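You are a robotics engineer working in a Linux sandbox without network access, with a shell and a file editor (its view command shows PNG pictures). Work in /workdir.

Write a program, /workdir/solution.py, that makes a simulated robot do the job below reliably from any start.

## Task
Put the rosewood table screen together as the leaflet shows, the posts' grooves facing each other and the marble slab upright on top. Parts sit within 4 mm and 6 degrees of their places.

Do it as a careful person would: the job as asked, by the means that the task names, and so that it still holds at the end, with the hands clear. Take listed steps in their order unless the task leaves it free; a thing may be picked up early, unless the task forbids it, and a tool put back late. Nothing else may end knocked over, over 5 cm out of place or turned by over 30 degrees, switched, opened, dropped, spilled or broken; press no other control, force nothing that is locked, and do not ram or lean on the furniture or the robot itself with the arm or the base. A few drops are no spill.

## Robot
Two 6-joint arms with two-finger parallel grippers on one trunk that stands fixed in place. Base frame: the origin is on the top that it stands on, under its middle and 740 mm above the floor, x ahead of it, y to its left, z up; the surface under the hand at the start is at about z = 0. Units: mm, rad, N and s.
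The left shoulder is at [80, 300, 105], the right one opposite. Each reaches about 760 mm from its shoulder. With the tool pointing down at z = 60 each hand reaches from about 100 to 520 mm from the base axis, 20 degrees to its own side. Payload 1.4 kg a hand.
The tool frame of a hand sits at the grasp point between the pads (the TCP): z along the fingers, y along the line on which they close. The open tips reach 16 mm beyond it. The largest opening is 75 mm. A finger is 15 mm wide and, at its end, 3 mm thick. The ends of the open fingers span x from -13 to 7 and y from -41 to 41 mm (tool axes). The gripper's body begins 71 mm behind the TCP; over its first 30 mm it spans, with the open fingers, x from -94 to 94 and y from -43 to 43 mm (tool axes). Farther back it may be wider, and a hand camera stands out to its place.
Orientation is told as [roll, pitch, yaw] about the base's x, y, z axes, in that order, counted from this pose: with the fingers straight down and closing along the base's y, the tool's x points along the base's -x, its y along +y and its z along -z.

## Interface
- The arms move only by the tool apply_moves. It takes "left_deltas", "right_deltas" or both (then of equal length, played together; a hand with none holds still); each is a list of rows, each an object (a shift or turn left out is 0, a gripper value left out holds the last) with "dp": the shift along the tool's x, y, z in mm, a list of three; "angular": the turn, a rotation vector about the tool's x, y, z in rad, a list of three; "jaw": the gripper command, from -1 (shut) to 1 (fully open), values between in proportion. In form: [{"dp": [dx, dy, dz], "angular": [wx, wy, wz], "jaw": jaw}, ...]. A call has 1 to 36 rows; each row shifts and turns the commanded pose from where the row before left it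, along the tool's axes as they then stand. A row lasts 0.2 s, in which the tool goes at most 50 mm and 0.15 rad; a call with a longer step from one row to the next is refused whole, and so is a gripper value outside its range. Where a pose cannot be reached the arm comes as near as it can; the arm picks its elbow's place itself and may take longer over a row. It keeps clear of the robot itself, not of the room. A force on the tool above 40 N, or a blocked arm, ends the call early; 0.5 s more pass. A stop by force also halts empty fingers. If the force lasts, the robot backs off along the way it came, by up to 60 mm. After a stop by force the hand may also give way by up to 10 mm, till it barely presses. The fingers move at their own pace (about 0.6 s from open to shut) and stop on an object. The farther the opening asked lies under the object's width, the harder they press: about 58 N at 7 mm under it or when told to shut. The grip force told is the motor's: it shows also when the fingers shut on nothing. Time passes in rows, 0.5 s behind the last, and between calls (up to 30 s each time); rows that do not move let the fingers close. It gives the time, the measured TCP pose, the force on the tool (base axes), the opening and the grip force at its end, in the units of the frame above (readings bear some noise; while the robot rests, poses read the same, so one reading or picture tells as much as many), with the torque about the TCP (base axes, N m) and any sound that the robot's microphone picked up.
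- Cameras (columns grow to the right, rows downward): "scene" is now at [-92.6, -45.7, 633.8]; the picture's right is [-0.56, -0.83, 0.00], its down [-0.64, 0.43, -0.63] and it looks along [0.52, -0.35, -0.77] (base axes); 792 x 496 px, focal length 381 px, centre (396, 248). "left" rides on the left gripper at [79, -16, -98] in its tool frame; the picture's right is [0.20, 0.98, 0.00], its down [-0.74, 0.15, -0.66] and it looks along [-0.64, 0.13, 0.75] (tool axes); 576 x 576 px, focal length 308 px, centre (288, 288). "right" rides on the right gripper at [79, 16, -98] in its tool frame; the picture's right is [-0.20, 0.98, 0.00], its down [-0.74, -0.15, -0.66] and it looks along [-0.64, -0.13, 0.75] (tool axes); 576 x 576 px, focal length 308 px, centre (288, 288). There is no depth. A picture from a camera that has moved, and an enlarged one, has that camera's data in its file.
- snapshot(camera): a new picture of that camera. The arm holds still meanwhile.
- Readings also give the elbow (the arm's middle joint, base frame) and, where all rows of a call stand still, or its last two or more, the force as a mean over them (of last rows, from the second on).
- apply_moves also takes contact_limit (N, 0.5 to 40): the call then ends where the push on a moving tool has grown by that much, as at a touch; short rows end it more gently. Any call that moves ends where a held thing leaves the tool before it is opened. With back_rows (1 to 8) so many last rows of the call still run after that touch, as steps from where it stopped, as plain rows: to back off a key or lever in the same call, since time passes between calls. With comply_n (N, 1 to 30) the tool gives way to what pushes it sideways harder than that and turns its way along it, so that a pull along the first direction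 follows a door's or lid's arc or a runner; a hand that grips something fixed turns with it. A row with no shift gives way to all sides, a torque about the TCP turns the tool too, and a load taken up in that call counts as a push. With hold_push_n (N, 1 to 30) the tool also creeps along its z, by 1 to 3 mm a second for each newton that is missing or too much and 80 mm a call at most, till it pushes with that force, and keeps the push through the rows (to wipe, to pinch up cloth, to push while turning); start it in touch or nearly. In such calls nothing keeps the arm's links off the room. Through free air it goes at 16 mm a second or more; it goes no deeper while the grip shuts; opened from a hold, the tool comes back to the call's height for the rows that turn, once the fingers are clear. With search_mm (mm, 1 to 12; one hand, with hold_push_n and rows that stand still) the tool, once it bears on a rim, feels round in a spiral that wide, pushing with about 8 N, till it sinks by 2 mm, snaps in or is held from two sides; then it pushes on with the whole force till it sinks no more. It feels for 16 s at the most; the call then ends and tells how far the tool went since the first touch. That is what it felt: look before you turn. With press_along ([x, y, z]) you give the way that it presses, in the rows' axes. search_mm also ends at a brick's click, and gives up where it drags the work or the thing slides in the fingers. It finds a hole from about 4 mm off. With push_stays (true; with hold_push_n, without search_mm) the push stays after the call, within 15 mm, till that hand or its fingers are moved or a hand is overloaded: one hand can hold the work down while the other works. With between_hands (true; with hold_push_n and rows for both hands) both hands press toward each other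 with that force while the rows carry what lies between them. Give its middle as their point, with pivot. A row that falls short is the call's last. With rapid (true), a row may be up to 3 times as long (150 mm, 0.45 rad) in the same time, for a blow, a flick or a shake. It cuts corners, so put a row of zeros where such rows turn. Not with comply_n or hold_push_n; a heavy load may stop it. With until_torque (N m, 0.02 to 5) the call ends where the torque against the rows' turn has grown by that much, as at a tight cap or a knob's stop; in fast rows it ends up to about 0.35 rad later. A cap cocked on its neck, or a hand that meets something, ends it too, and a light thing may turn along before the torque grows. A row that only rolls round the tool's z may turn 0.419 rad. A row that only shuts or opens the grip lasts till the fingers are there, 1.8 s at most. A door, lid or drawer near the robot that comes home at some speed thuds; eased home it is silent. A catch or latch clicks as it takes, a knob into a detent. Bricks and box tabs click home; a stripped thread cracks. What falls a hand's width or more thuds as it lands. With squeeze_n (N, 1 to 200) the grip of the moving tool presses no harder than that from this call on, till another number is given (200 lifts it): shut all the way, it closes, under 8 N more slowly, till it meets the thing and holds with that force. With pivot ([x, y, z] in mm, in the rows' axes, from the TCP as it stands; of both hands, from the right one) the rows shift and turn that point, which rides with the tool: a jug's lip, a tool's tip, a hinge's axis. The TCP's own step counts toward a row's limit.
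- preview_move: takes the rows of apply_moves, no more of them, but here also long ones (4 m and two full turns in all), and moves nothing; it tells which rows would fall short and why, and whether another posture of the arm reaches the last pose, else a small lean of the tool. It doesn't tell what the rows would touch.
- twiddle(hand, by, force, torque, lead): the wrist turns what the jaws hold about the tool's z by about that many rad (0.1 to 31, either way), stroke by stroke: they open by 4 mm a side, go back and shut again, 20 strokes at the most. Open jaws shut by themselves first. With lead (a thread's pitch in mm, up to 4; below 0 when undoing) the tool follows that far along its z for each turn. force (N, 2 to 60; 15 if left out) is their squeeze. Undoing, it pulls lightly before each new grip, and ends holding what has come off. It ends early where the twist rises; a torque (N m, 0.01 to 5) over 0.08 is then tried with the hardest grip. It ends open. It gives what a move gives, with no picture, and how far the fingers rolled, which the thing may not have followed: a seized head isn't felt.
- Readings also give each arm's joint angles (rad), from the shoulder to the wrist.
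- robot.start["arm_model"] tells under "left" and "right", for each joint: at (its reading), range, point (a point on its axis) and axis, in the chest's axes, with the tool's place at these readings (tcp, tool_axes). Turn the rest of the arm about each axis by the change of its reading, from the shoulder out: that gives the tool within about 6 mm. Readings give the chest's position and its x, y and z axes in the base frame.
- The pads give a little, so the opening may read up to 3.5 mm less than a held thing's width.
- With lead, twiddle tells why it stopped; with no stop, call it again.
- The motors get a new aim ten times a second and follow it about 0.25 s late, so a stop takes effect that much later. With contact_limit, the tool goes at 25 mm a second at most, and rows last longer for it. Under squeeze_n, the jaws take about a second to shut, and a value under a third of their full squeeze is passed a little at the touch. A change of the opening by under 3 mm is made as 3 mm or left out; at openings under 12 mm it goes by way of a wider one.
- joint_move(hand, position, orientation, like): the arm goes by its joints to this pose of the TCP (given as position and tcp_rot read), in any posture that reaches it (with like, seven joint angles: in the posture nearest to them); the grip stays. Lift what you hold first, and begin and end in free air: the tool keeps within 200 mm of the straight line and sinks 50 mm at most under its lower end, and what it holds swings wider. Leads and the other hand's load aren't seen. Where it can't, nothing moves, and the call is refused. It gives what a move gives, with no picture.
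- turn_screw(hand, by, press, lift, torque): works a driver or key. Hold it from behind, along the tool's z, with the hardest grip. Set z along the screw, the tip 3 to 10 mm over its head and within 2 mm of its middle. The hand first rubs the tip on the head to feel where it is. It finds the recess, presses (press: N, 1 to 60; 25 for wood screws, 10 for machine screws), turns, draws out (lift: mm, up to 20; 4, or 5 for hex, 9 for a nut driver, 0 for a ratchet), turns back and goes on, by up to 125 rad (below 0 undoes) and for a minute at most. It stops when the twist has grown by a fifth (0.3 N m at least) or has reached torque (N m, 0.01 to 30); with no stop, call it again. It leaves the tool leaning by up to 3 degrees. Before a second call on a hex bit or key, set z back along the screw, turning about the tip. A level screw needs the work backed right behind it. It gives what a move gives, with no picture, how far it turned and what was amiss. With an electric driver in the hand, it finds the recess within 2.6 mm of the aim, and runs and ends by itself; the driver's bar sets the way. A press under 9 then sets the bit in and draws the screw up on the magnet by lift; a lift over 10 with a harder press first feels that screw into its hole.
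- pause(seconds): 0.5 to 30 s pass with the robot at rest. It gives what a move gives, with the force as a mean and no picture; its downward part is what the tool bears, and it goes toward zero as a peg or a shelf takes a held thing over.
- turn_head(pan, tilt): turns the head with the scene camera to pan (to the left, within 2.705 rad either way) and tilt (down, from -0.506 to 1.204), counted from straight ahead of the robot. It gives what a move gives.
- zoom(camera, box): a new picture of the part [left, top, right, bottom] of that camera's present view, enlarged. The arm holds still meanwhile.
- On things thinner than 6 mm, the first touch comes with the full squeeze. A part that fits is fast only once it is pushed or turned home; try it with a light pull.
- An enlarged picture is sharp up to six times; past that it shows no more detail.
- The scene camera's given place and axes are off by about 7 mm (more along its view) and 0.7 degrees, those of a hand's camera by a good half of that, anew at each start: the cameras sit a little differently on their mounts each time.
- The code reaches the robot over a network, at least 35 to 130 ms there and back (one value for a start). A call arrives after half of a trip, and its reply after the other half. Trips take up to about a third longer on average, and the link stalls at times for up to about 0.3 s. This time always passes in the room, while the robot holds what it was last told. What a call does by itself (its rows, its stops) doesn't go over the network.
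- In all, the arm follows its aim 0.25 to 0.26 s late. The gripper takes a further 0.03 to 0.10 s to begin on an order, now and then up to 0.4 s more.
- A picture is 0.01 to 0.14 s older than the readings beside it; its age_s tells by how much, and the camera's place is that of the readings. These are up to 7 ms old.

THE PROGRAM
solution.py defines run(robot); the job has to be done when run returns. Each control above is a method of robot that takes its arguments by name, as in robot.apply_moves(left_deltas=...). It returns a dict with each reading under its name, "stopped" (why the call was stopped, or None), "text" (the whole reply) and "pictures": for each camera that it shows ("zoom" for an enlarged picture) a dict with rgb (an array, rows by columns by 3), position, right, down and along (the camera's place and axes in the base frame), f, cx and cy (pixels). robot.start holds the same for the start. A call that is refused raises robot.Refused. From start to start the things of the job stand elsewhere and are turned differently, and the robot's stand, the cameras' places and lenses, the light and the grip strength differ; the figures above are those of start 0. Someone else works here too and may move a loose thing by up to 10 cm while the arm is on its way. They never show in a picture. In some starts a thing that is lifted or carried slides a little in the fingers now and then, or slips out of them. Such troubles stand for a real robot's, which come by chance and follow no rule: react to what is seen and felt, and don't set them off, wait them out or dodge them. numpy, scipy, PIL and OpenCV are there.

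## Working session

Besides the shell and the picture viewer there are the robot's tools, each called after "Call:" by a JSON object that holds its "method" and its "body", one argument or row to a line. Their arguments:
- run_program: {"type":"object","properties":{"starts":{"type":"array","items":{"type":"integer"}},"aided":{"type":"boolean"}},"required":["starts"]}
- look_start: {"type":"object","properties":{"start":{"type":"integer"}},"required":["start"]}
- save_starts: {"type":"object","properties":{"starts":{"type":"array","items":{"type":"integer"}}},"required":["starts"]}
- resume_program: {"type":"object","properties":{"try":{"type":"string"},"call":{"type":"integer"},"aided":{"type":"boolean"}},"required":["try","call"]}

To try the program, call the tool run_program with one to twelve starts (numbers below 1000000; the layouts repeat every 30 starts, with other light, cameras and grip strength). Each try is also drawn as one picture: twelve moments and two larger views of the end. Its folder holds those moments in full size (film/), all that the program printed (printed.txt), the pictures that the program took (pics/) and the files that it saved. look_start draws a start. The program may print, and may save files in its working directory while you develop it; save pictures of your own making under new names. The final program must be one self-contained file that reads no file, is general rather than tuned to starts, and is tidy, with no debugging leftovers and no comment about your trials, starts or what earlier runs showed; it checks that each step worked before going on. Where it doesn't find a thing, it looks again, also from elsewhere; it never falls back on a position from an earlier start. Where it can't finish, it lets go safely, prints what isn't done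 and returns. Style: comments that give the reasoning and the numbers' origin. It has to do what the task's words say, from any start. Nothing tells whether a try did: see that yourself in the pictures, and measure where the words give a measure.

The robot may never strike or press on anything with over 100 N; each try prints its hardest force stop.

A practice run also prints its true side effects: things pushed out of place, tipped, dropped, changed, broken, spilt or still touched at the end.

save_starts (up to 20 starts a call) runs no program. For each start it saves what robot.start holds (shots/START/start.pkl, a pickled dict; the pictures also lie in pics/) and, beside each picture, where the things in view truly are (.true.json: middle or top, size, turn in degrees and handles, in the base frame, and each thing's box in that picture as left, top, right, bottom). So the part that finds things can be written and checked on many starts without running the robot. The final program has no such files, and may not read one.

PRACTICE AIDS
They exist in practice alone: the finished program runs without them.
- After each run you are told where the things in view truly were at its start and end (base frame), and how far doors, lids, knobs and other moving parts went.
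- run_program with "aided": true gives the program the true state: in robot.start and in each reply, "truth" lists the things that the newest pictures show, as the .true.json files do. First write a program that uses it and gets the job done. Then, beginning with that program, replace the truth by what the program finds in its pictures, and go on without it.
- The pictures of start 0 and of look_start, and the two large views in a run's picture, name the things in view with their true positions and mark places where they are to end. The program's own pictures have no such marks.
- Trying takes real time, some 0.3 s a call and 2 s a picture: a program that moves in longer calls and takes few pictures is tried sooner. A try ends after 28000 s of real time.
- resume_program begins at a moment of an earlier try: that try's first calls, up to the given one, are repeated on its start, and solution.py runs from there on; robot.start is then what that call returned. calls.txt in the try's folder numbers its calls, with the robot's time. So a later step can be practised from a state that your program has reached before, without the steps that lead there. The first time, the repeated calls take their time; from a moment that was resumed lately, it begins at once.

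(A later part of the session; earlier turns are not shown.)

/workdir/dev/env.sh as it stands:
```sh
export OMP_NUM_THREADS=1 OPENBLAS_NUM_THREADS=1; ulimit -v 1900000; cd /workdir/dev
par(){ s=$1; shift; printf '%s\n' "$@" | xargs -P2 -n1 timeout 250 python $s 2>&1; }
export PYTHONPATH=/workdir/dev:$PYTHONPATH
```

```bash
cd /workdir/dev; . ./env.sh; for d in ../runs/*; do [ -f $d/log.txt ] || continue; awk -v d=$(basename $d) '/plan\(/{p=$0; n++} /STOP.*left the tool/{sub(/.*s\) /,"",p); print d, "step",n, $1, substr(p,1,40)}' $d/log.txt; done | awk '{split($1,a,"_"); k=a[2]" "$5; if(!(k in s)){s[k]=1; print}}'; grep -l "left the tool" ../runs/*/printed.txt | sed 's/.*start//; s/\/.*//' | sort -n | uniq | tr '\n' ' '
```

```text
019_start1 step 14 [408] panel:r -> panel tilt 22 drop 8
022_start15 step 3 [83] rail:r -> ([310.0, -250.0], 75) tilt 15 
023_start7 step 2 [84] stand:r -> ([340.0, -280.0], 150) tilt 0
023_start7 step 12 [390] bracket4:r -> ([130.0, -100.0], -45) til
025_start35 step 13 [418] rail:r -> rail tilt 30 drop 0
026_start47 step 2 [58] rail:r -> ([430.0, -520.0], 15) tilt 40 
026_start47 step 6 [209] post1:r -> post2 tilt 72 drop 0
039_start97 step 4 [125] post2:r -> ([156.0, -411.0], -121) tilt 
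044_start117 step 7 [242] post2:r -> post1 tilt 55 drop 0
044_start97 step 2 [73] stand:r -> ([340.0, -280.0], 150) tilt 0
049_start152 step 15 [482] panel:r -> panel tilt 30 drop 24
049_start153 step 4 [113] post1:r -> post1 tilt 55 drop 0
049_start159 step 6 [193] post2:r -> post1 tilt 63 drop 0
1 7 15 35 47 97 117 152 153 159 
```

```bash
cd /workdir/dev; . ./env.sh; cat ../src/f_grasps.py; sed -n 1,175p ../src/g_plan.py
```

```text
# ---------------------------------------------------------------------------------------------
# Ways to hold each part
# ---------------------------------------------------------------------------------------------

# `pose` is the tool's in the part's frame.  A grasp that is not `square` serves only to lay a part elsewhere.
Grasp = namedtuple('Grasp', 'pose width opening cost square', defaults=[True])
TIP_HALF = 9.5         # half the width of a fingertip
TIP_CLEAR = 3.3        # left between a fingertip and what the part lies on


def grasp_at(tip, azimuth, tilt, width, cost=0.0, roll=0):
    """Grasp with the middle of the fingertips at this point of the part."""
    # The thin parts stand close together in the holder, so the fingers open less for them.
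    opening = width + (12 if width < 10 else 16)
    return Grasp(shift(*tip) @ leaning(azimuth, tilt, roll) @ shift(3.5, 0, -17), width, opening, cost)


def tip_height(floor, tilt):
    return floor + TIP_CLEAR + TIP_HALF * abs(np.sin(tilt * DEG))


def post_grasps():
    grasps = []
    for azimuth in (0, 90, 180, 270):
        half, width = (9, 20) if azimuth % 180 == 0 else (10, 18)
        # From the side: to raise a post that lies (the hand cannot be quite level over the
        # stand, hence the tilts below 90), or only to lay it down elsewhere.
        # The camera sees only up to 80 mm toward the tenon, and the mortise should be in view.
        sides = [(tilt, z, 0, max((z + 26) * np.sin(tilt * DEG) - 58, 0) / 4)
                 for tilt in (48, 55, 63, 72) for z in (34, 44, 55, 70)]
        sides += [(tilt, z, roll, 1.0 + abs(z - 55) / 25) for tilt in (70, 90, 110) for z in (15, 55, 100)
                  for roll in (0, 180) if (tilt, z, roll) != (70, 55, 0)]
        for tilt, z, roll, cost in sides:
            # Where no table is in the way, the fingers reach right past the post for a firmer hold.
            for past, extra in [(-tip_height(-half, 90 - tilt), 0.5)] + [(12, 0)] * (tilt < 70 and z < 60):
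                tip = turn(Z, azimuth * DEG)[:3, :3] @ [past, 0, z]
                grasps.append(grasp_at(tip, azimuth, tilt, width, cost + extra, roll))
        # From above: to turn a post that stands.
        for tilt in (12, 24, 36, 48):
            tip = turn(Z, azimuth * DEG)[:3, :3] @ [tilt / 5, 0, POST_LENGTH - 26]
            grasps.append(grasp_at(tip, azimuth, tilt, width, 0.5))
    return grasps


def bracket_grasps():
    """The fingers have to stay off the post, which is 1 mm from the straight edge.

    Either their sloping back edge is toward it, with the hand tilted so that this edge is
    upright, or their straight front edge is, with the camera above the post.  Where the holder
    allows neither, the bracket is stood on the table for a new grip.
    """
    table = (    # azimuth, places of the fingertips, tilts, cost
        (0, ((8, 20), (8, 30)), (0, 12, 24, 34, 42, 48, 55), 0.0),
        (0, ((3, 15),), (42, 48, 55), 1.0),
        (0, ((8, 40),), (-10, 0, 6, 12, 18, 24, 34, 42, 48, 55, 65, 75), 1.0),
        (0, ((12, 50),), (-10, 0, 8, 15, 22, 30), 1.5),
        (180, ((4.5, 20), (4.5, 30)), (-30, -20, -10, 0), 0.5),
        (180, ((6, 42),), (-50, -40, -30, -20, -10, 0, 10), 1.0),
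        (180, ((8, 50),), (-15, -10, -5, 0, 5, 10), 1.5))
    return [grasp_at((x, 0, z), azimuth, tilt, 8, cost)
            for azimuth, tips, tilts, cost in table for x, z in tips for tilt in tilts]


def toppled_bracket_grasps():
    """By the edges, at the waist or the neck, where these are parallel; tilts over 60 only shift it."""
    places = ((6.2, 23, 23.6), (12.2, 47, 11.8))    # x and z of the fingertips, and the width there
    stances = ((51, 0), (55, 0), (59, 0), (44, 180), (48, 180), (52, 180), (68, 0), (90, 0), (90, 180), (110, 0))
    return [grasp_at((x, side * -tip_height(-4, 90 - tilt), z + np.clip((tilt - 60) / 4, 0, 7)),
                     side * 90, tilt, width, 3.0, roll)._replace(square=False)
            for x, z, width in places for side in (1, -1) for tilt, roll in stances]


def bar_grasps(floor, width):
    """Panel and rail; held off the middle, the hand fits lower between the posts."""
    return [grasp_at((x, 0, tip_height(floor, tilt)), 0, tilt, width, abs(x) / 30)
            for tilt in (-15, 0, 8, 15, 22, 30, 40) for x in (-48, -36, -24, -12, 0)]


def leaning_rail_grasps():
    """A hand that leans outward reaches farther; the pads then hold the rail by two of its edges."""
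    return [Grasp(shift(z=12) @ turn(X, lean * DEG) @ shift(z=-8) @ grasp_at((0, 0, tip_height(0, tilt)), 0, tilt, 18).pose,
                  20.0, 34.0, 4.0, False) for tilt in (0, 20, 35) for lean in (-12, 12)]


def slab_grasps():
    """Over its centre of mass, as deep as the palm allows; so high up the hand has to lean."""
    return [grasp_at((x, 0, SLAB_HEIGHT - depth), 0, tilt, 14, (12 - x) / 10) for x, depth, tilt in (
        (12, 26, 34), (12, 26, 42), (12, 25, 50), (12, 22, 58), (-6, 20, 70), (-10, 17, 82))]


def stand_grasps():
    """By the middle of the beam, which is over its centre of mass."""
    return [grasp_at((0, 0, tip_height(5, tilt)), 0, tilt, 17.6, abs(tilt) / 30) for tilt in (-15, 0, 20, 35)]


def from_both_ends(grasps):
    return grasps + [grasp._replace(pose=HALF_TURN @ grasp.pose) for grasp in grasps]


GRASPS = {'post': post_grasps(), 'bracket': bracket_grasps() + toppled_bracket_grasps(),
          'panel': from_both_ends(bar_grasps(HOLDER_TOP - SLOTS['panel'][2, 3], 8)),
          'rail': from_both_ends(bar_grasps(0, 18) + leaning_rail_grasps()),
          'slab': from_both_ends(slab_grasps()),
          'stand': from_both_ends(stand_grasps())}
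# With a post in it the stand is dragged by the end of a foot, or by the beam while there is room.
DRAG_GRASPS = GRASPS['stand'] + from_both_ends([grasp_at((x, -42, tip_height(1, tilt)), 90, tilt, 28, 2.0)
                                                for x in (-POST_X, POST_X) for tilt in (44, 52)])


# ---------------------------------------------------------------------------------------------
# Where an arm has room
# ---------------------------------------------------------------------------------------------

TIGHT = 2.5            # least clearance of a hand that creeps, guided by a close look
ROOMY = 18.0           # clearance on the way: a moving arm trails its aim and cuts corners
SLACK_NOW, SLACK_LATER = 0.07, 0.13    # rad to spare in the joints, now and for later steps
WALL = 3000.0
DETOURS = np.array([(0, 0, 40), (0, 0, 90), (0, 0, 150), (60, 0, 40), (-60, 0, 40), (0, 60, 40), (0, -60, 40),
                    (40, 90, 120), (40, -90, 120)])    # shifts of the hand that may lead round an obstacle


def grown(points, margin):
    """Outline from above of the points, with a margin round it."""
    angles = np.arange(16 if margin else 1) * np.pi / 8
    points = points[:, None, :2] + margin * np.c_[np.cos(angles), np.sin(angles)]
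    return cv2.convexHull(points.reshape(-1, 2).astype(np.float32))[:, 0]


def prisms_of(bodies, margin=0.0):
    """Outline from above and height of each solid."""
    solids = [apply(pose, solid) for body, pose in bodies for solid in body.solids]
    return [(grown(solid, margin), solid[:, 2].max() + margin) for solid in solids]


def bodies_of(scene, without=()):
    return [(shape_of(name), pose) for name, pose in scene.items() if name not in without]


def open_skin(side, grasp):
    return hand_skin(side, grasp.opening)


def laden_skin(side, grasp, name):
    return np.vstack([hand_skin(side, grasp.width), apply(inverse(grasp.pose), shape_of(name).skin)])


class Space:
    """Obstacles as a relief with 1 mm cells.  Nothing here overhangs, so up is always free.

    `terraces` are nested outlines with the height that is to be kept inside them; outside the
    first there is wall.  `arm` is the linkage that is to move among the obstacles.
    """

    def __init__(self, prisms, terraces=(), arm=None):
        self.prisms, self.terraces, self.arm = sorted(prisms, key=lambda prism: prism[1]), terraces, arm
        outlines = np.vstack([outline for outline, _ in terraces or prisms])
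        self.origin = outlines.min(0) - 45
        self.size = (outlines.max(0) + 45 - self.origin).astype(int)
        self.reliefs = {}

    def relief(self, margin):
        """Heights in tenths of a millimetre, grown by the margin."""
        if margin not in self.reliefs:
            heights = np.full(self.size[::-1], 10 * (WALL if self.terraces else -WALL), np.int16)
            for outline, top in self.terraces:
                cv2.fillConvexPoly(heights, (outline - self.origin).astype(np.int32), 10 * (top + margin))
            for outline, top in self.prisms:
                outline = np.round((outline - self.origin) * 8).astype(np.int32)
                cv2.fillConvexPoly(heights, outline, 10 * float(top + margin), shift=3)
                cv2.polylines(heights, [outline], True, 10 * float(top + margin), int(2 * margin), shift=3)
            self.reliefs[margin] = heights
        return self.reliefs[margin]

    def clear(self, points, margin, table=True):
        """Whether all points (along the last axis but one) keep the margin, also from the table."""
        x = np.clip(points[..., 0] + (0.5 - self.origin[0]), 0, self.size[0] - 1).astype(int)
        y = np.clip(points[..., 1] + (0.5 - self.origin[1]), 0, self.size[1] - 1).astype(int)
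        heights = self.relief(margin)[y, x] / 10
        return (points[..., 2] > (np.maximum(heights, margin) if table else heights)).all(-1)

    def tightness(self, side, grasp, hand):
        """Cost of how near the hand, shut or open, comes to anything."""
        skin = apply(hand, np.vstack([hand_skin(side, grasp.width), open_skin(side, grasp)]))
        cost = np.inf
        for margin, then in ((TIGHT, 3.0), (4.0, 1.0), (6.5, 0.0)):
            if skin[:, 2].min() < TIGHT or not self.clear(skin, margin, table=False):
                break
            cost = then
        return cost

    def fits(self, q, skin, margin, table=True, arm_margin=ROOMY):
        """Whether the arm, with these points on its tool, is in reach and clear, for each row of q."""
        # To be held back does no harm, so for a pick in a tight spot it may be risked.
        good = (slack(q) > 0.03) & ~self.arm.guarded(q, min(2 * margin - 7, 10))
        links = self.arm.links(q[good])
        arm = np.concatenate([apply(links[link], LINKS[link].skin[::3]) for link in (2, 3)], 1)
        good[good] = self.clear(apply(links[-1], skin), margin, table) & self.clear(arm, max(margin, arm_margin))
        return good

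    def strain(self, hands, rise, least):
        """Cost of reaching each of these tool poses and of rising from it; infinite if impossible."""
        spare = np.minimum(*(slack(self.arm.joints(shift(z=z) @ hands)) for z in (0, rise)))
        far = np.linalg.norm(hands[..., :2, 3] - self.arm.base[:2, 3], axis=-1)
        # Far out the arm is softer and less exact.  Keeping to one arm saves getting to know the other.
        cost = 20 * np.maximum(0.28 - spare, 0) + np.maximum(far - 420, 0) / 80 + 0.5 * (self.arm.side == 'left')
        return np.where(spare > least, cost, np.inf)

    def reach(self, grasp, poses, rise, least, margin):
        """Cost of holding a part at each of many poses; the check of the clearance is coarse."""
        hands = poses @ grasp.pose
        cost = self.strain(hands, rise, least)
        good = np.isfinite(cost)
        skin = open_skin(self.arm.side, grasp)[::17]
        good[good] = self.fits(self.arm.joints(hands[good]), skin, margin, table=False)
        return np.where(good, cost + grasp.cost, np.inf)

    def way_out(self, hand, skin):
        """Shifts to the corners of a way from a tight spot into free air, or None."""
        way = self.straight_way(hand, skin)
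        if way is not None:
            return way[None]
        if self.fits(self.arm.joints(shift(z=[4]) @ hand), skin, TIGHT - 0.5)[0]:
            for rise in (40 * UP, 64 * UP):
                way = self.straight_way(shift(*rise) @ hand, skin)
                if way is not None:
                    return np.array([rise, rise + way])
        return None

    def straight_way(self, hand, skin):
        """The shift along a short straight way into free air, or None."""
        # The fingers close along a level line, and slide off a part at right angles to it.
        level = apply(turn(Z, np.array([0, 4, 1, 3, 5, 7, 2, 6]) * np.pi / 4), np.cross(hand[None, :3, 1], UP))[:, 0]
        ways = [UP] + [unit(way + rise * UP) for rise in (1.5, 0.5, 0) for way in level]
        found = []
        for way in ways:
            steps = np.arange(1, 45)[:, None] * 4.0 * way
            q = self.arm.joints(shift(*steps.T) @ hand)
            for k in range(1, min([len(steps)] + [end for end, _ in found]), 2):
                if slack(q[k]) < 0.05 or not self.fits(q[k - 1:k + 1], skin, TIGHT - 0.5).all():
                    break
                if self.fits(q[k:k + 1], skin, ROOMY + 2)[0]:
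                    found.append((k - 8, steps[k]))    # a later way has to be 30 mm shorter to win
                    break
        return found[-1][1] if found else None

    def route(self, start, goal, skin, margin):
        """Joint angles of the corners of the shortest free way through some likely postures, or None."""
        ends = np.clip([start, goal], JOINT_LOW + 0.04, JOINT_HIGH - 0.04)    # either may be at a limit
        aside = self.arm.joints(shift(*DETOURS.T)[:, None] @ self.arm.tool(ends)).reshape(-1, 6)
        reared = [q + share * (np.r_[q[0], PARKED[1:4], q[4:]] - q) for q in ends for share in (0.35, 0.7, 1)]
        lifted = [q - [0, shoulder, elbow, 0, 0, 0] for q in ends
                  for shoulder, elbow in ((0.15, 0), (0.3, 0), (0.5, 0), (0.3, -0.1), (0.6, -0.15), (0, 0.2))]
        nodes = np.vstack([aside, reared, lifted, *(np.r_[q[0], PARKED[1:]] for q in ends)])
        nodes = np.vstack([ends, nodes[self.fits(nodes, skin, margin) & (slack(nodes) > 0.05)]])
        lengths = np.linalg.norm((nodes[:, None] - nodes) * [1, 1, 1, 0.6, 0.5, 0.3], axis=2) + 0.1

        @functools.cache
        def free(i, j):
            way = self.arm.between(nodes[i], nodes[j], 12)
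            return all(self.fits(way[k::4], skin, margin, arm_margin=margin).all() for k in (2, 0, 1, 3))

        # Checking a leg is slow, so only those of the shortest way are checked, and struck out.
        while (onward := dijkstra(lengths, indices=1, return_predecessors=True)[1])[0] >= 0:
            path = [0]
            while path[-1] != 1:
                path.append(onward[path[-1]])
            blocked = next((leg for leg in zip(path, path[1:]) if not free(*leg)), None)
            if blocked is None:
                return [*nodes[path[1:-1]], goal]
            lengths[blocked] = lengths[blocked[::-1]] = np.inf
        return None


def inside(outline, points):
    normals = (np.roll(outline, -1, 0) - outline)[:, ::-1] * [-1, 1]
    return (points[..., :2] @ normals.T >= (outline * normals).sum(1)).all(-1)


class Room:
    """What is not part of the job: the robot's fixed parts, the resting arm, other kits and walls."""

    def __init__(self, belief, parked, first_reach):
        self.belief, self.parked, self.first_reach = belief, parked, first_reach
        self.known = np.zeros((0, 3))
```

```bash
cd /workdir/dev; . ./env.sh; sed -n 175,582p ../src/g_plan.py
```

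```text
        self.known = np.zeros((0, 3))
        self.limits = self.top = self.terraces = None

    def widen(self, scene):
        """Table and room are convex, so all is safe that lies between things known to be safe."""
        middle = np.mean([pose[:3, 3] for name, pose in scene.items() if kind_of(name) != 'leaflet'], 0)
        for name, pose in scene.items():
            if kind_of(name) != 'leaflet':
                self.known = np.vstack([self.known, apply(pose, shape_of(name).corners)])
            elif abs(inverse(pose)[0] @ [*middle, 1]) < 340:    # not the leaflet of the next kit
                self.known = np.vstack([self.known, apply(pose, box((-210, 210), [0], [0]))])
        # The robot stands on the table, too.  The things lie well inside the table's rim.
        feet = np.clip(self.known, [30, -300, 0], [30, 300, 0])
        points = np.vstack([self.known, feet])
        self.top = grown(points, 45)
        # A robot is set up where it can turn about: its elbows stand out by 190 mm.
        turrets = np.array([arm.base[:3, 3] for arm in NOMINAL.values()])
        self.limits = grown(np.vstack([grown(points, 170), grown(self.first_reach, 30), grown(turrets, 215)]), 0)
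        # Beyond this kit's place stands another: small blocks nearby, a column farther off.
        self.terraces = [(self.limits, 150.0), (grown(points, 170), 40.0), (self.top, -WALL)]

    def farther_out(self, side):
        """The resting posture, turned away from the other arm as far as the room is known to be free."""
        best, outward = self.parked[side], np.sign(NOMINAL[side].base[1, 3])
        for yaw in np.arange(best[0] * outward + 0.1, 0.85, 0.1):
            q = np.r_[yaw * outward, best[1:]]
            if not all(inside(self.limits, apply(pose, body.corners)).all()
                       for body, pose in NOMINAL[side].bodies(q, WIDEST)):
                break
            best = q
        return best

    def spots(self, step):
        """A grid of poses on the table, within good reach of an arm."""
        places = np.mgrid[100:560:step, -640:640:step].reshape(2, -1).T
        away = np.min([np.linalg.norm(places - arm.base[:2, 3], axis=1) for arm in NOMINAL.values()], 0)
        places = places[inside(self.top, places) & (away < 440)]
        return (shift(*places.T)[:, None] @ turn(Z, np.arange(0, 360, 15) * DEG)).reshape(-1, 4, 4)

    def space(self, side, bodies):
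        """The space for this arm, or for a thing on the table (side None)."""
        resting = [piece for other in SIDES if side not in (None, other)
                   for piece in self.belief.linkage(other).bodies(self.parked[other], WIDEST)]
        # The robot holds an arm back when it comes within some 28 mm of the other.
        prisms = prisms_of(bodies + self.belief.fixed_bodies()) + prisms_of(resting, 28.0)
        return Space(prisms, self.terraces, side and self.belief.linkage(side))


# ---------------------------------------------------------------------------------------------
# Planning.  Costs are on one scale, on which an extra pick and place is ten.
# ---------------------------------------------------------------------------------------------

HOVER = 8.0            # height over the mouth of a seat at which a part is lined up
LIFT_OUT = SLOT_DEPTH + HOVER
EXTRA_MOVE = 10.0
# Degrees by which the hand may lean sideways, as the pads will square the part up: away from the
# slab, which stands right beside the panel, or toward a part at the limit of its reach.
LEANS = {'panel': (0, 5, -5, 7, -7, 9, -9)}
# Heights from which a bar may slide home by itself, as the hand cannot always follow between the posts.
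# The panel always does: pushed down with a tenon beside its groove, it would wedge 16 mm above its seat.
DROPS = {'panel': range(24, 33, 4), 'rail': range(0, 37, 4)}
OUT_OF_REACH = 35.0    # a seat for which the stand will have to be dragged, with its parts in it

# One pick and place.  `hand` is the tool's pose at the pick and `goal` the part's at the end, both
# in the base frame; the part is let go `drop` above the goal, which lies in `seat`, if in any.
# `ways` lead into free air: from the pick, from the lifted part, from the entry and from the goal.
Move = namedtuple('Move', 'name side grasp hand goal seat drop ways', defaults=[None])
NO_MOVE = (np.inf, None)


def entry_of(name, pose, seated):
    """Where a part waits before it goes down to this pose; a bracket also keeps off its post."""
    kind = kind_of(name)
    if not seated:
        return shift(z=LIFT_OUT) @ pose
    return shift(z=TRAVEL[kind] + HOVER) @ pose @ shift(x=-4.0 * (kind == 'bracket'))


def frame_of(seats):
    """The stand with parts in these seats, in its own frame."""
    return Space(prisms_of(bodies_of({'stand': np.eye(4), **{seat: SEATS[seat] for seat in seats}})))


def free_ways(*ends):
    """The ways into free air from these (space, pose of the hand, skin); None if one is blocked."""
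    ways = []
    for space, hand, skin in ends:
        ways.append(space.way_out(hand, skin))
        if ways[-1] is None:
            return None
    return ways


def cheapest(options):
    """Tuples that begin with a cost: the finite ones, cheapest first."""
    return sorted((option for option in options if np.isfinite(option[0])), key=lambda option: option[0])


class Planner:
    """Finds the next move for one state of the work.

    `scene` has the poses of all things; `standing` tells which part stands in which seat, and
    `filled` which of these seats are done (a post may stand in its mortise but face wrongly).
    A way to hold a thing is a `key`, (side, number of the grasp); `failed` lists the
    (name, side, grasp) that have led to trouble.
    """

    def __init__(self, room, scene, standing, filled, failed):
        self.room, self.standing, self.filled, self.failed = room, standing, filled, failed
        self.scene = {**scene, **{standing[seat]: scene['stand'] @ SEATS[seat] for seat in filled}}
        self.assembly = frozenset(['stand', *standing.values()])
        self.low = frozenset(name for name in scene if kind_of(name) in ('post', 'rail')) - self.assembly
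        self.spaces, self.known_picks, self.known_ways = {}, {}, {}
        self.to_fill = sorted((seat for seat in SEATS if seat not in filled), key=lambda seat: seat not in standing)
        # The leaflet's order is kept, but the seats of one kind may be filled in any order.
        self.next_seats = [seat for seat in self.to_fill if kind_of(seat) == kind_of(self.to_fill[0])]
        if self.to_fill[0] in standing:
            del self.next_seats[1:]

    def moved(self, name, goal):
        """The planner for the same state with one thing elsewhere."""
        change, family = goal @ inverse(self.scene[name]), self.assembly if name == 'stand' else [name]
        scene = {other: change @ pose if other in family else pose for other, pose in self.scene.items()}
        return Planner(self.room, scene, self.standing, self.filled, self.failed)

    def space(self, side, without=frozenset()):
        if (side, without) not in self.spaces:
            self.spaces[side, without] = self.room.space(side, bodies_of(self.scene, without))
        return self.spaces[side, without]

    def parts_for(self, seat):
        if seat in self.standing:
            return [self.standing[seat]]
        return [name for name in self.scene if kind_of(name) == kind_of(seat) and name not in self.assembly]

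    def gone_by(self, seat):
        """The things that will have left their present places by this seat's turn."""
        return frozenset(name for name in self.scene if kind_of(name) in ORDER[:ORDER.index(kind_of(seat))])

    def picks(self, name, gone=frozenset()):
        """{key: (cost, tool pose)} for taking a thing from where it is."""
        if (name, gone) in self.known_picks:
            return self.known_picks[name, gone]
        found = self.known_picks[name, gone] = {}
        leans = np.array(LEANS.get(kind_of(name), [0]) if name not in self.assembly else [0])
        # A bracket that stands would tip out of the shallow grips that are meant for a toppled one.
        grasps = [(number, grasp) for number, grasp in enumerate(GRASPS[kind_of(name)])
                  if grasp.square or kind_of(name) != 'bracket' or self.scene[name][2, Z] < 0.5]
        for side, (number, grasp) in itertools.product(SIDES, grasps):
            space, key = self.space(side, gone | {name}), (side, number)
            hand = self.scene[name] @ grasp.pose
            pads = shift(*(hand @ shift(z=10))[:3, 3]) @ turn(Z, np.arctan2(hand[1, 1], hand[0, 1]) - np.pi / 2)
            raised = shift(z=(grasp.opening / 2 + 4) * np.abs(leans) * DEG)    # the lower finger keeps its height
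            hands = raised @ pads @ turn(X, leans * DEG) @ inverse(pads) @ hand
            costs = space.strain(hands, LIFT_OUT + 12, SLACK_NOW) + np.abs(leans) / 2
            costs += sum(6 * np.exp(-np.dot(gap(grasp.pose, tried[2].pose), [1 / 30, 1 / (20 * DEG)]))
                         for tried in self.failed if tried[:2] == (name, side))
            for cost, hand in cheapest(zip(costs, hands)):
                if cost < found.get(key, NO_MOVE)[0]:
                    cost += space.tightness(side, grasp, hand)
                    if cost < found.get(key, NO_MOVE)[0]:
                        found[key] = cost, hand
        return found

    def rest_of(self, name, as_it_lies=False):
        """How a thing can be set down on the table for a new grip; None if it cannot."""
        kind = kind_of(name)
        if kind not in RESTS or name in self.standing.values():
            return None
        # A post stays on the side it lies on: the fingers cannot get under it to roll it.
        rests = RESTS[kind][:None if as_it_lies or kind == 'post' else 1]
        return max(rests, key=lambda rest: rest[2, :3] @ self.scene[name][2, :3])

    def table_keys(self, name, as_it_lies=False):
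        """The ways to hold a thing that keep the hand off the table when it rests there."""
        rest = self.rest_of(name, as_it_lies)
        return [(side, number) for side in SIDES for number, grasp in enumerate(GRASPS[kind_of(name)])
                if rest is not None and apply(rest @ grasp.pose, open_skin(side, grasp))[:, 2].min() > TIGHT]

    def beginnings(self, name, gone):
        """{key: rough cost} of getting a thing into the hand, at once or with a new grip."""
        costs = {key: cost for key, (cost, _) in self.picks(name, gone).items()}
        extra = EXTRA_MOVE * (2.0 if kind_of(name) == 'bracket' else 1.2)    # a standing bracket may topple
        return {**{key: extra + min(costs.values(), default=np.inf) for key in self.table_keys(name)}, **costs}

    def holds(self, seat, pose, present, stands, keys, least):
        """{key: (cost for each pose of the stand, drop)} for holding a part at a pose on the stand."""
        kind, frame, found = kind_of(seat), frame_of(present), {}
        for side, number in keys:
            grasp, space = GRASPS[kind][number], self.space(side, self.assembly | self.gone_by(seat) | self.low)
            for drop in DROPS.get(kind, [0]) if grasp.square else ():
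                end = shift(z=drop) @ pose
                tight = frame.tightness(side, grasp, end @ grasp.pose)
                if np.isfinite(tight):
                    cost = space.reach(grasp, stands @ end, TRAVEL[kind] + HOVER + 14 - drop, least, 100 * least)
                    found[side, number] = cost + tight + drop / 6, drop
                    break
        return found

    def endings(self, seat, present, stands, keys, least):
        """Options (cost for each pose of the stand, key, pose on the stand, drop) for a seat."""
        kind = kind_of(seat)
        poses = [(SEATS[seat] @ symmetry, 0.0) for symmetry in SYMMETRIES[kind]]
        if kind == 'post' and seat not in self.standing:
            # A hand that has raised a post is on its groove's side, where the other post may be.
            # The tenon is square, so the post can be set in facing away and turned afterwards.
            tops = [(side, n) for side in SIDES for n, grasp in enumerate(GRASPS[kind]) if grasp.pose[2, 3] > 105]
            right = self.holds(seat, SEATS[seat], present, stands, tops, least)
            for wrong in SEATS[seat] @ turn(Z, np.array([90, -90, 180]) * DEG):
                twists = [cost + right[key][0] for key, (cost, _) in
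                          self.holds(seat, wrong, present, stands, right, least).items()]
                if twists:
                    poses.append((wrong, EXTRA_MOVE + np.min(twists, 0)))
        return [(cost + extra, key, pose, drop) for pose, extra in poses
                for key, (cost, drop) in self.holds(seat, pose, present, stands, keys, least).items()]

    def ways_out(self, name, key):
        """The ways into free air from a pick, for the open hand and the laden one; None if blocked."""
        if (name, key) not in self.known_ways:
            side, grasp, hand = key[0], GRASPS[kind_of(name)][key[1]], self.picks(name)[key][1]
            lifted = entry_of(name, hand @ inverse(grasp.pose), name in self.standing.values()) @ grasp.pose
            self.known_ways[name, key] = free_ways(
                (self.space(side), hand, open_skin(side, grasp)),
                (self.space(side, frozenset([name])), lifted, laden_skin(side, grasp, name)))
        return self.known_ways[name, key]

    def takeable(self, name, options, count):
        """The first few options (cost, key, ...) whose picks have a way out."""
        return itertools.islice((option for option in options if self.ways_out(name, option[1])), count)

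    def first_passable(self, name, options, seat, helps=bool):
        """(cost, move) for the cheapest of the options (cost, key, goal, drop) that has free ways."""
        for cost, key, goal, drop in self.takeable(name, cheapest(options), 16):
            side, grasp, hand = key[0], GRASPS[kind_of(name)][key[1]], self.picks(name)[key][1]
            during, laden = self.space(side, frozenset([name])), laden_skin(side, grasp, name)
            after = self.room.space(side, bodies_of({**self.scene, name: goal}))
            entry = entry_of(name, goal, bool(seat)) @ grasp.pose
            ways_in = free_ways((during, entry, laden),
                                (after, shift(z=drop) @ goal @ grasp.pose, open_skin(side, grasp)))
            if ways_in:
                move = Move(name, side, grasp, hand, goal, seat, drop, self.ways_out(name, key) + ways_in)
                lifted = entry_of(name, hand @ inverse(grasp.pose), name in self.standing.values()) @ grasp.pose
                start, end = (during.arm.joints(shift(*way[-1]) @ at) for way, at in zip(move.ways[1:3], (lifted, entry)))
                if during.route(start, end, laden[::5], 12.0) and helps(move):
                    return cost, move
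        return NO_MOVE

    def is_free(self, name, poses, margin, without=frozenset()):
        """Whether the table is free for a thing at each of these poses."""
        skin = apply(poses, shape_of(name).skin[::5])
        return (self.space(None, without | {name}).clear(skin, margin, table=False)
                & inside(self.room.top, skin[:, ::5]).all(1))

    def at_table(self, name, key, poses):
        space = self.space(key[0], frozenset([name]))
        return space.reach(GRASPS[kind_of(name)][key[1]], poses, LIFT_OUT + 12, SLACK_LATER, 14.0)

    def lay(self, name, poses, then, helps=bool, as_it_lies=False):
        """(cost, move) that sets a thing down at one of the poses; `then` is what follows on each."""
        poses, then, options = poses[np.isfinite(then)], then[np.isfinite(then)], []
        keys = set(self.table_keys(name, as_it_lies))
        picks = [(cost, key) for key, (cost, _) in self.picks(name).items() if key in keys]
        # Beside the best spot another good one is offered, as a spot may turn out to be walled in.
        random = np.random.default_rng(len(self.failed))
        for cost, key in picks if len(poses) else ():
            costs = cost + self.at_table(name, key, poses) + then
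            other = (costs + random.uniform(0, 4, len(poses))).argmin()
            options += [(costs[k], key, poses[k], 0) for k in {costs.argmin(), other}]
        return self.first_passable(name, options, None, helps)

    def relay(self, name, worth, future, helps=bool, as_it_lies=False):
        """(cost, move) that sets a thing down where it can be taken with a better grip.

        `worth` tells for each key what the rest costs; `future` is the planner for that time.
        """
        wanted = cheapest((worth.get(key, np.inf), key) for key in self.table_keys(name, as_it_lies))[:12]
        if not wanted:
            return NO_MOVE
        poses = self.room.spots(30) @ self.rest_of(name, as_it_lies)
        poses = poses[self.is_free(name, poses, 25.0) & future.is_free(name, poses, 25.0)]
        then = np.min([cost + future.at_table(name, key, poses) for cost, key in wanted], 0)
        far = np.linalg.norm(poses[:, :3, 3] - self.scene[name][:3, 3], axis=1)
        if kind_of(name) == 'bracket':    # should it topple, it has to be picked up from there
            then += sum(1.5 * ~self.is_free(name, poses, margin) for margin in (55.0, 85.0))
        return self.lay(name, poses, EXTRA_MOVE + then + far / 150, helps, as_it_lies)

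    def options_for(self, seat, present):
        """Options (cost, key, goal, drop) for a seat with the stand where it is, and the best for each key."""
        stand, names = self.scene['stand'], self.parts_for(seat)
        keys = {key for name in names for key in [*self.picks(name), *self.table_keys(name)]}
        options = cheapest((cost[0], key, stand @ pose, drop) for cost, key, pose, drop in
                           self.endings(seat, present, stand[None], sorted(keys), SLACK_NOW))
        return options, {key: cost for cost, key, _, _ in reversed(options)}

    def set_in(self, name, seat, options):
        """(cost, move) that takes a part straight to a seat by one of these options."""
        picks = self.picks(name)
        return self.first_passable(name, [(picks[key][0] + cost, key, *more)
                                          for cost, key, *more in options if key in picks], seat)

    def part_move(self):
        """The best move that brings a next part toward its seat with the stand where it is, or None."""
        tasks, seats = [], self.next_seats
        if not self.standing:
            # The bare stand is the same after half a turn; the order of its two seats matters.
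            seats = [seats[self.outlook(self.scene['stand'] @ BOTH_WAYS, SLACK_NOW + 0.02).argmin()]]
        for seat in seats:
            options, worth = self.options_for(seat, [other for other in self.standing if other != seat])
            tasks += [(options[0][0], name, seat, options, worth) for name in self.parts_for(seat) if options]
        best = NO_MOVE
        for least, name, seat, options, _ in cheapest(tasks):
            if least < best[0]:
                best = min(best, self.set_in(name, seat, options), key=lambda found: found[0])
        for least, name, seat, options, worth in cheapest(tasks):
            if least + 1.5 * EXTRA_MOVE < best[0]:
                cost, move = self.relay(name, worth, self,
                                        lambda move: self.moved(name, move.goal).set_in(name, seat, options)[1])
                if cost + 0.5 * EXTRA_MOVE < best[0]:
                    return move
        return best[1] or self.relay_toppled()

    def relay_toppled(self):
        """A move that lays a toppled bracket where it can be stood up again, or None."""
        for name in self.parts_for(self.next_seats[0]):
            if kind_of(name) == 'bracket' and self.scene[name][2, Z] < 0.5:
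                return self.relay(name, dict.fromkeys(self.table_keys(name), 0.0), self, as_it_lies=True)[1]
        return None

    def outlook(self, stands, least):
        """Cost of the rest of the job for each pose of the stand."""
        total, can_go_on, present = 0, False, list(self.filled)
        for seat in self.to_fill:
            starts = [self.beginnings(name, self.gone_by(seat)) for name in self.parts_for(seat)]
            options = self.endings(seat, present, stands, sorted({key for start in starts for key in start}), least)
            # Any of the loose parts may be the one that is left for this seat.
            cost = np.mean([np.min([np.full(len(stands), OUT_OF_REACH)] + [start[key] + cost for cost, key, _, _ in options
                                                                          if key in start], 0) for start in starts], 0)
            total, present = total + cost, present + [seat]
            can_go_on |= (cost < OUT_OF_REACH) & (seat in self.next_seats[:4 if self.standing else 1])
        return np.where(can_go_on, total, np.inf)

    def better_places(self, go_on_here):
        """Poses for the stand that are worth the move, their costs, and the things that lie there."""
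        here, stands = self.scene['stand'], self.room.spots(20)
        stands = stands[self.is_free('stand', stands, 14.0, self.assembly | self.low)]
        skin = apply(stands, SHAPES['stand'].skin[::5])
        blocks = {name: ~Space(prisms_of([(shape_of(name), self.scene[name])])).clear(skin, 14.0, table=False)
                  for name in self.low}
        offsets = inverse(here) @ stands
        effort = np.linalg.norm(offsets[:, :2, 3], axis=1) / 100 + np.abs(np.arctan2(offsets[:, 1, 0], offsets[:, 0, 0]))
        costs = self.outlook(stands, SLACK_LATER) + EXTRA_MOVE * (1 + sum(blocks.values()))
        costs += effort * (4.0 if self.standing else 0.2)
        worthwhile = costs < (self.outlook(here @ BOTH_WAYS, SLACK_NOW + 0.02).min() if go_on_here else np.inf)
        order = np.argsort(costs)[:worthwhile.sum()]
        return stands[order], costs[order], [[name for name in blocks if blocks[name][k]] for k in order]

    def lift_stand(self, goal):
        """The first move that carries the bare stand to the goal, or None."""
        goals = goal @ BOTH_WAYS
        worth = {key: self.at_table('stand', key, goals).min() for key in self.table_keys('stand')}
        return self.lay('stand', goals, np.zeros(2))[1] or self.relay(
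            'stand', worth, self, lambda move: self.moved('stand', move.goal).lay('stand', goals, np.zeros(2))[1])[1]

    def drag_stand(self, goal):
        """The first of at most three moves that drag the stand with its parts to the goal, or None."""
        start, frame = self.scene['stand'], Space(prisms_of(bodies_of({seat: SEATS[seat] for seat in self.standing})))
        way = np.concatenate([start[None], straight(start, goal, 10, 0.05)])
        if not self.is_free('stand', way[2:], 4.0, self.assembly).all():
            return None
        legs = [(self.space(side, self.assembly).reach(grasp, way, 20.0, SLACK_NOW + 0.03, 8.0)
                 + frame.tightness(side, grasp, grasp.pose), side, grasp) for side in SIDES for grasp in DRAG_GRASPS]
        at, first = 0, None
        for _ in range(3):
            ends = [at + np.isinf(np.append(costs[at:], np.inf)).argmax() - 1 for costs, _, _ in legs]
            best = max(range(len(legs)), key=lambda k: (ends[k], -legs[k][0][at:ends[k] + 1].max(initial=0)))
            if ends[best] <= at:
                return None
            at, (_, side, grasp) = ends[best], legs[best]
            first = first or Move('stand', side, grasp, start @ grasp.pose, way[at], None, 0)
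            if at == len(way) - 1:
                ways = free_ways(*((state.space(first.side), state.scene['stand'] @ first.grasp.pose, open_skin(*first[1:3]))
                                   for state in (self, self.moved('stand', first.goal))))
                return ways and first._replace(ways=[ways[0], None, None, ways[1]])
        return None

    def next_move(self, may_move_stand):
        """The best move now, or None.  Once it bears a part the stand is moved only if it has to be."""
        move = self.part_move()
        if move and (self.standing or not may_move_stand):
            return move
        tried = []
        for goal, _, in_the_way in zip(*self.better_places(bool(move))):
            if len(tried) > 25:
                break
            if any(far < 25 and angle < 0.2 for far, angle in (gap(goal, other) for other in tried)):
                continue
            tried.append(goal)
            future = self.moved('stand', goal)
            if in_the_way:
                seat = next(seat for seat in self.to_fill if kind_of(seat) == kind_of(in_the_way[0]))
                first = self.relay(in_the_way[0], future.options_for(seat, list(self.filled))[1], future)[1]
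            else:
                first = self.drag_stand(goal) if self.standing else self.lift_stand(goal)
            if first and (in_the_way or future.part_move()):
                return first
        return move
```

```bash
cd /workdir; wc src/*.py; ls dev | head -100; ls runs | tail -15
```

```text
   226   1273   9719 src/a_geometry.py
   122    818   5890 src/b_parts.py
   147   1118   7814 src/c_body.py
   185   1150   9474 src/d_belief.py
   353   2619  19489 src/e_vision.py
   109    937   5976 src/f_grasps.py
   582   4255  34389 src/g_plan.py
   171    972   8323 src/h_arm.py
   335   2181  19032 src/i_eyes.py
   555   3309  28550 src/j_job.py
  2785  18632 148656 total
b1.py
b2.py
bars.py
build.py
c1.py
c10.py
c2.py
c3.py
c4.py
c5.py
c6.py
c7.py
c8.py
c9.py
cmp.py
core.py
d1.py
d2.py
d3.py
d4.py
d5.py
d6.py
d7.py
dbg.py
dbgx.py
e1.py
e10.py
e11.py
e12.py
e13.py
e2.py
e3.py
e4.py
e5.py
e6.py
e7.py
e7b.py
e7c.py
e8.py
e9.py
ed.py
env.sh
f1.py
f2.py
f3.py
f4.py
g1.py
gd.py
gfit.py
hold.pkl
k0.py
kin0.py
lay.py
lg
m0.py
m1.py
o1.py
o2.py
off.py
ov.py
pl.py
rp.py
rubs.py
so.py
src_bak1
src_bak10
src_bak11
src_bak12
src_bak13
src_bak2
src_bak3
src_bak4
src_bak5
src_bak6
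src_bak7
src_bak8
src_bak9
st.py
sv.py
sweep8.pkl
t1.py
t10.py
t11.py
t12.py
t13.py
t14.py
t15.py
t16.py
t2.py
t3.py
t4.py
t5.out
t5.py
t6.py
t7.py
t8.py
t9.py
tops.py
tr.py
u.py
048_start141
048_start142
048_start143
048_start145
048_start149
049_start150
049_start151
049_start152
049_start153
049_start154
049_start155
049_start156
049_start157
049_start158
049_start159
```

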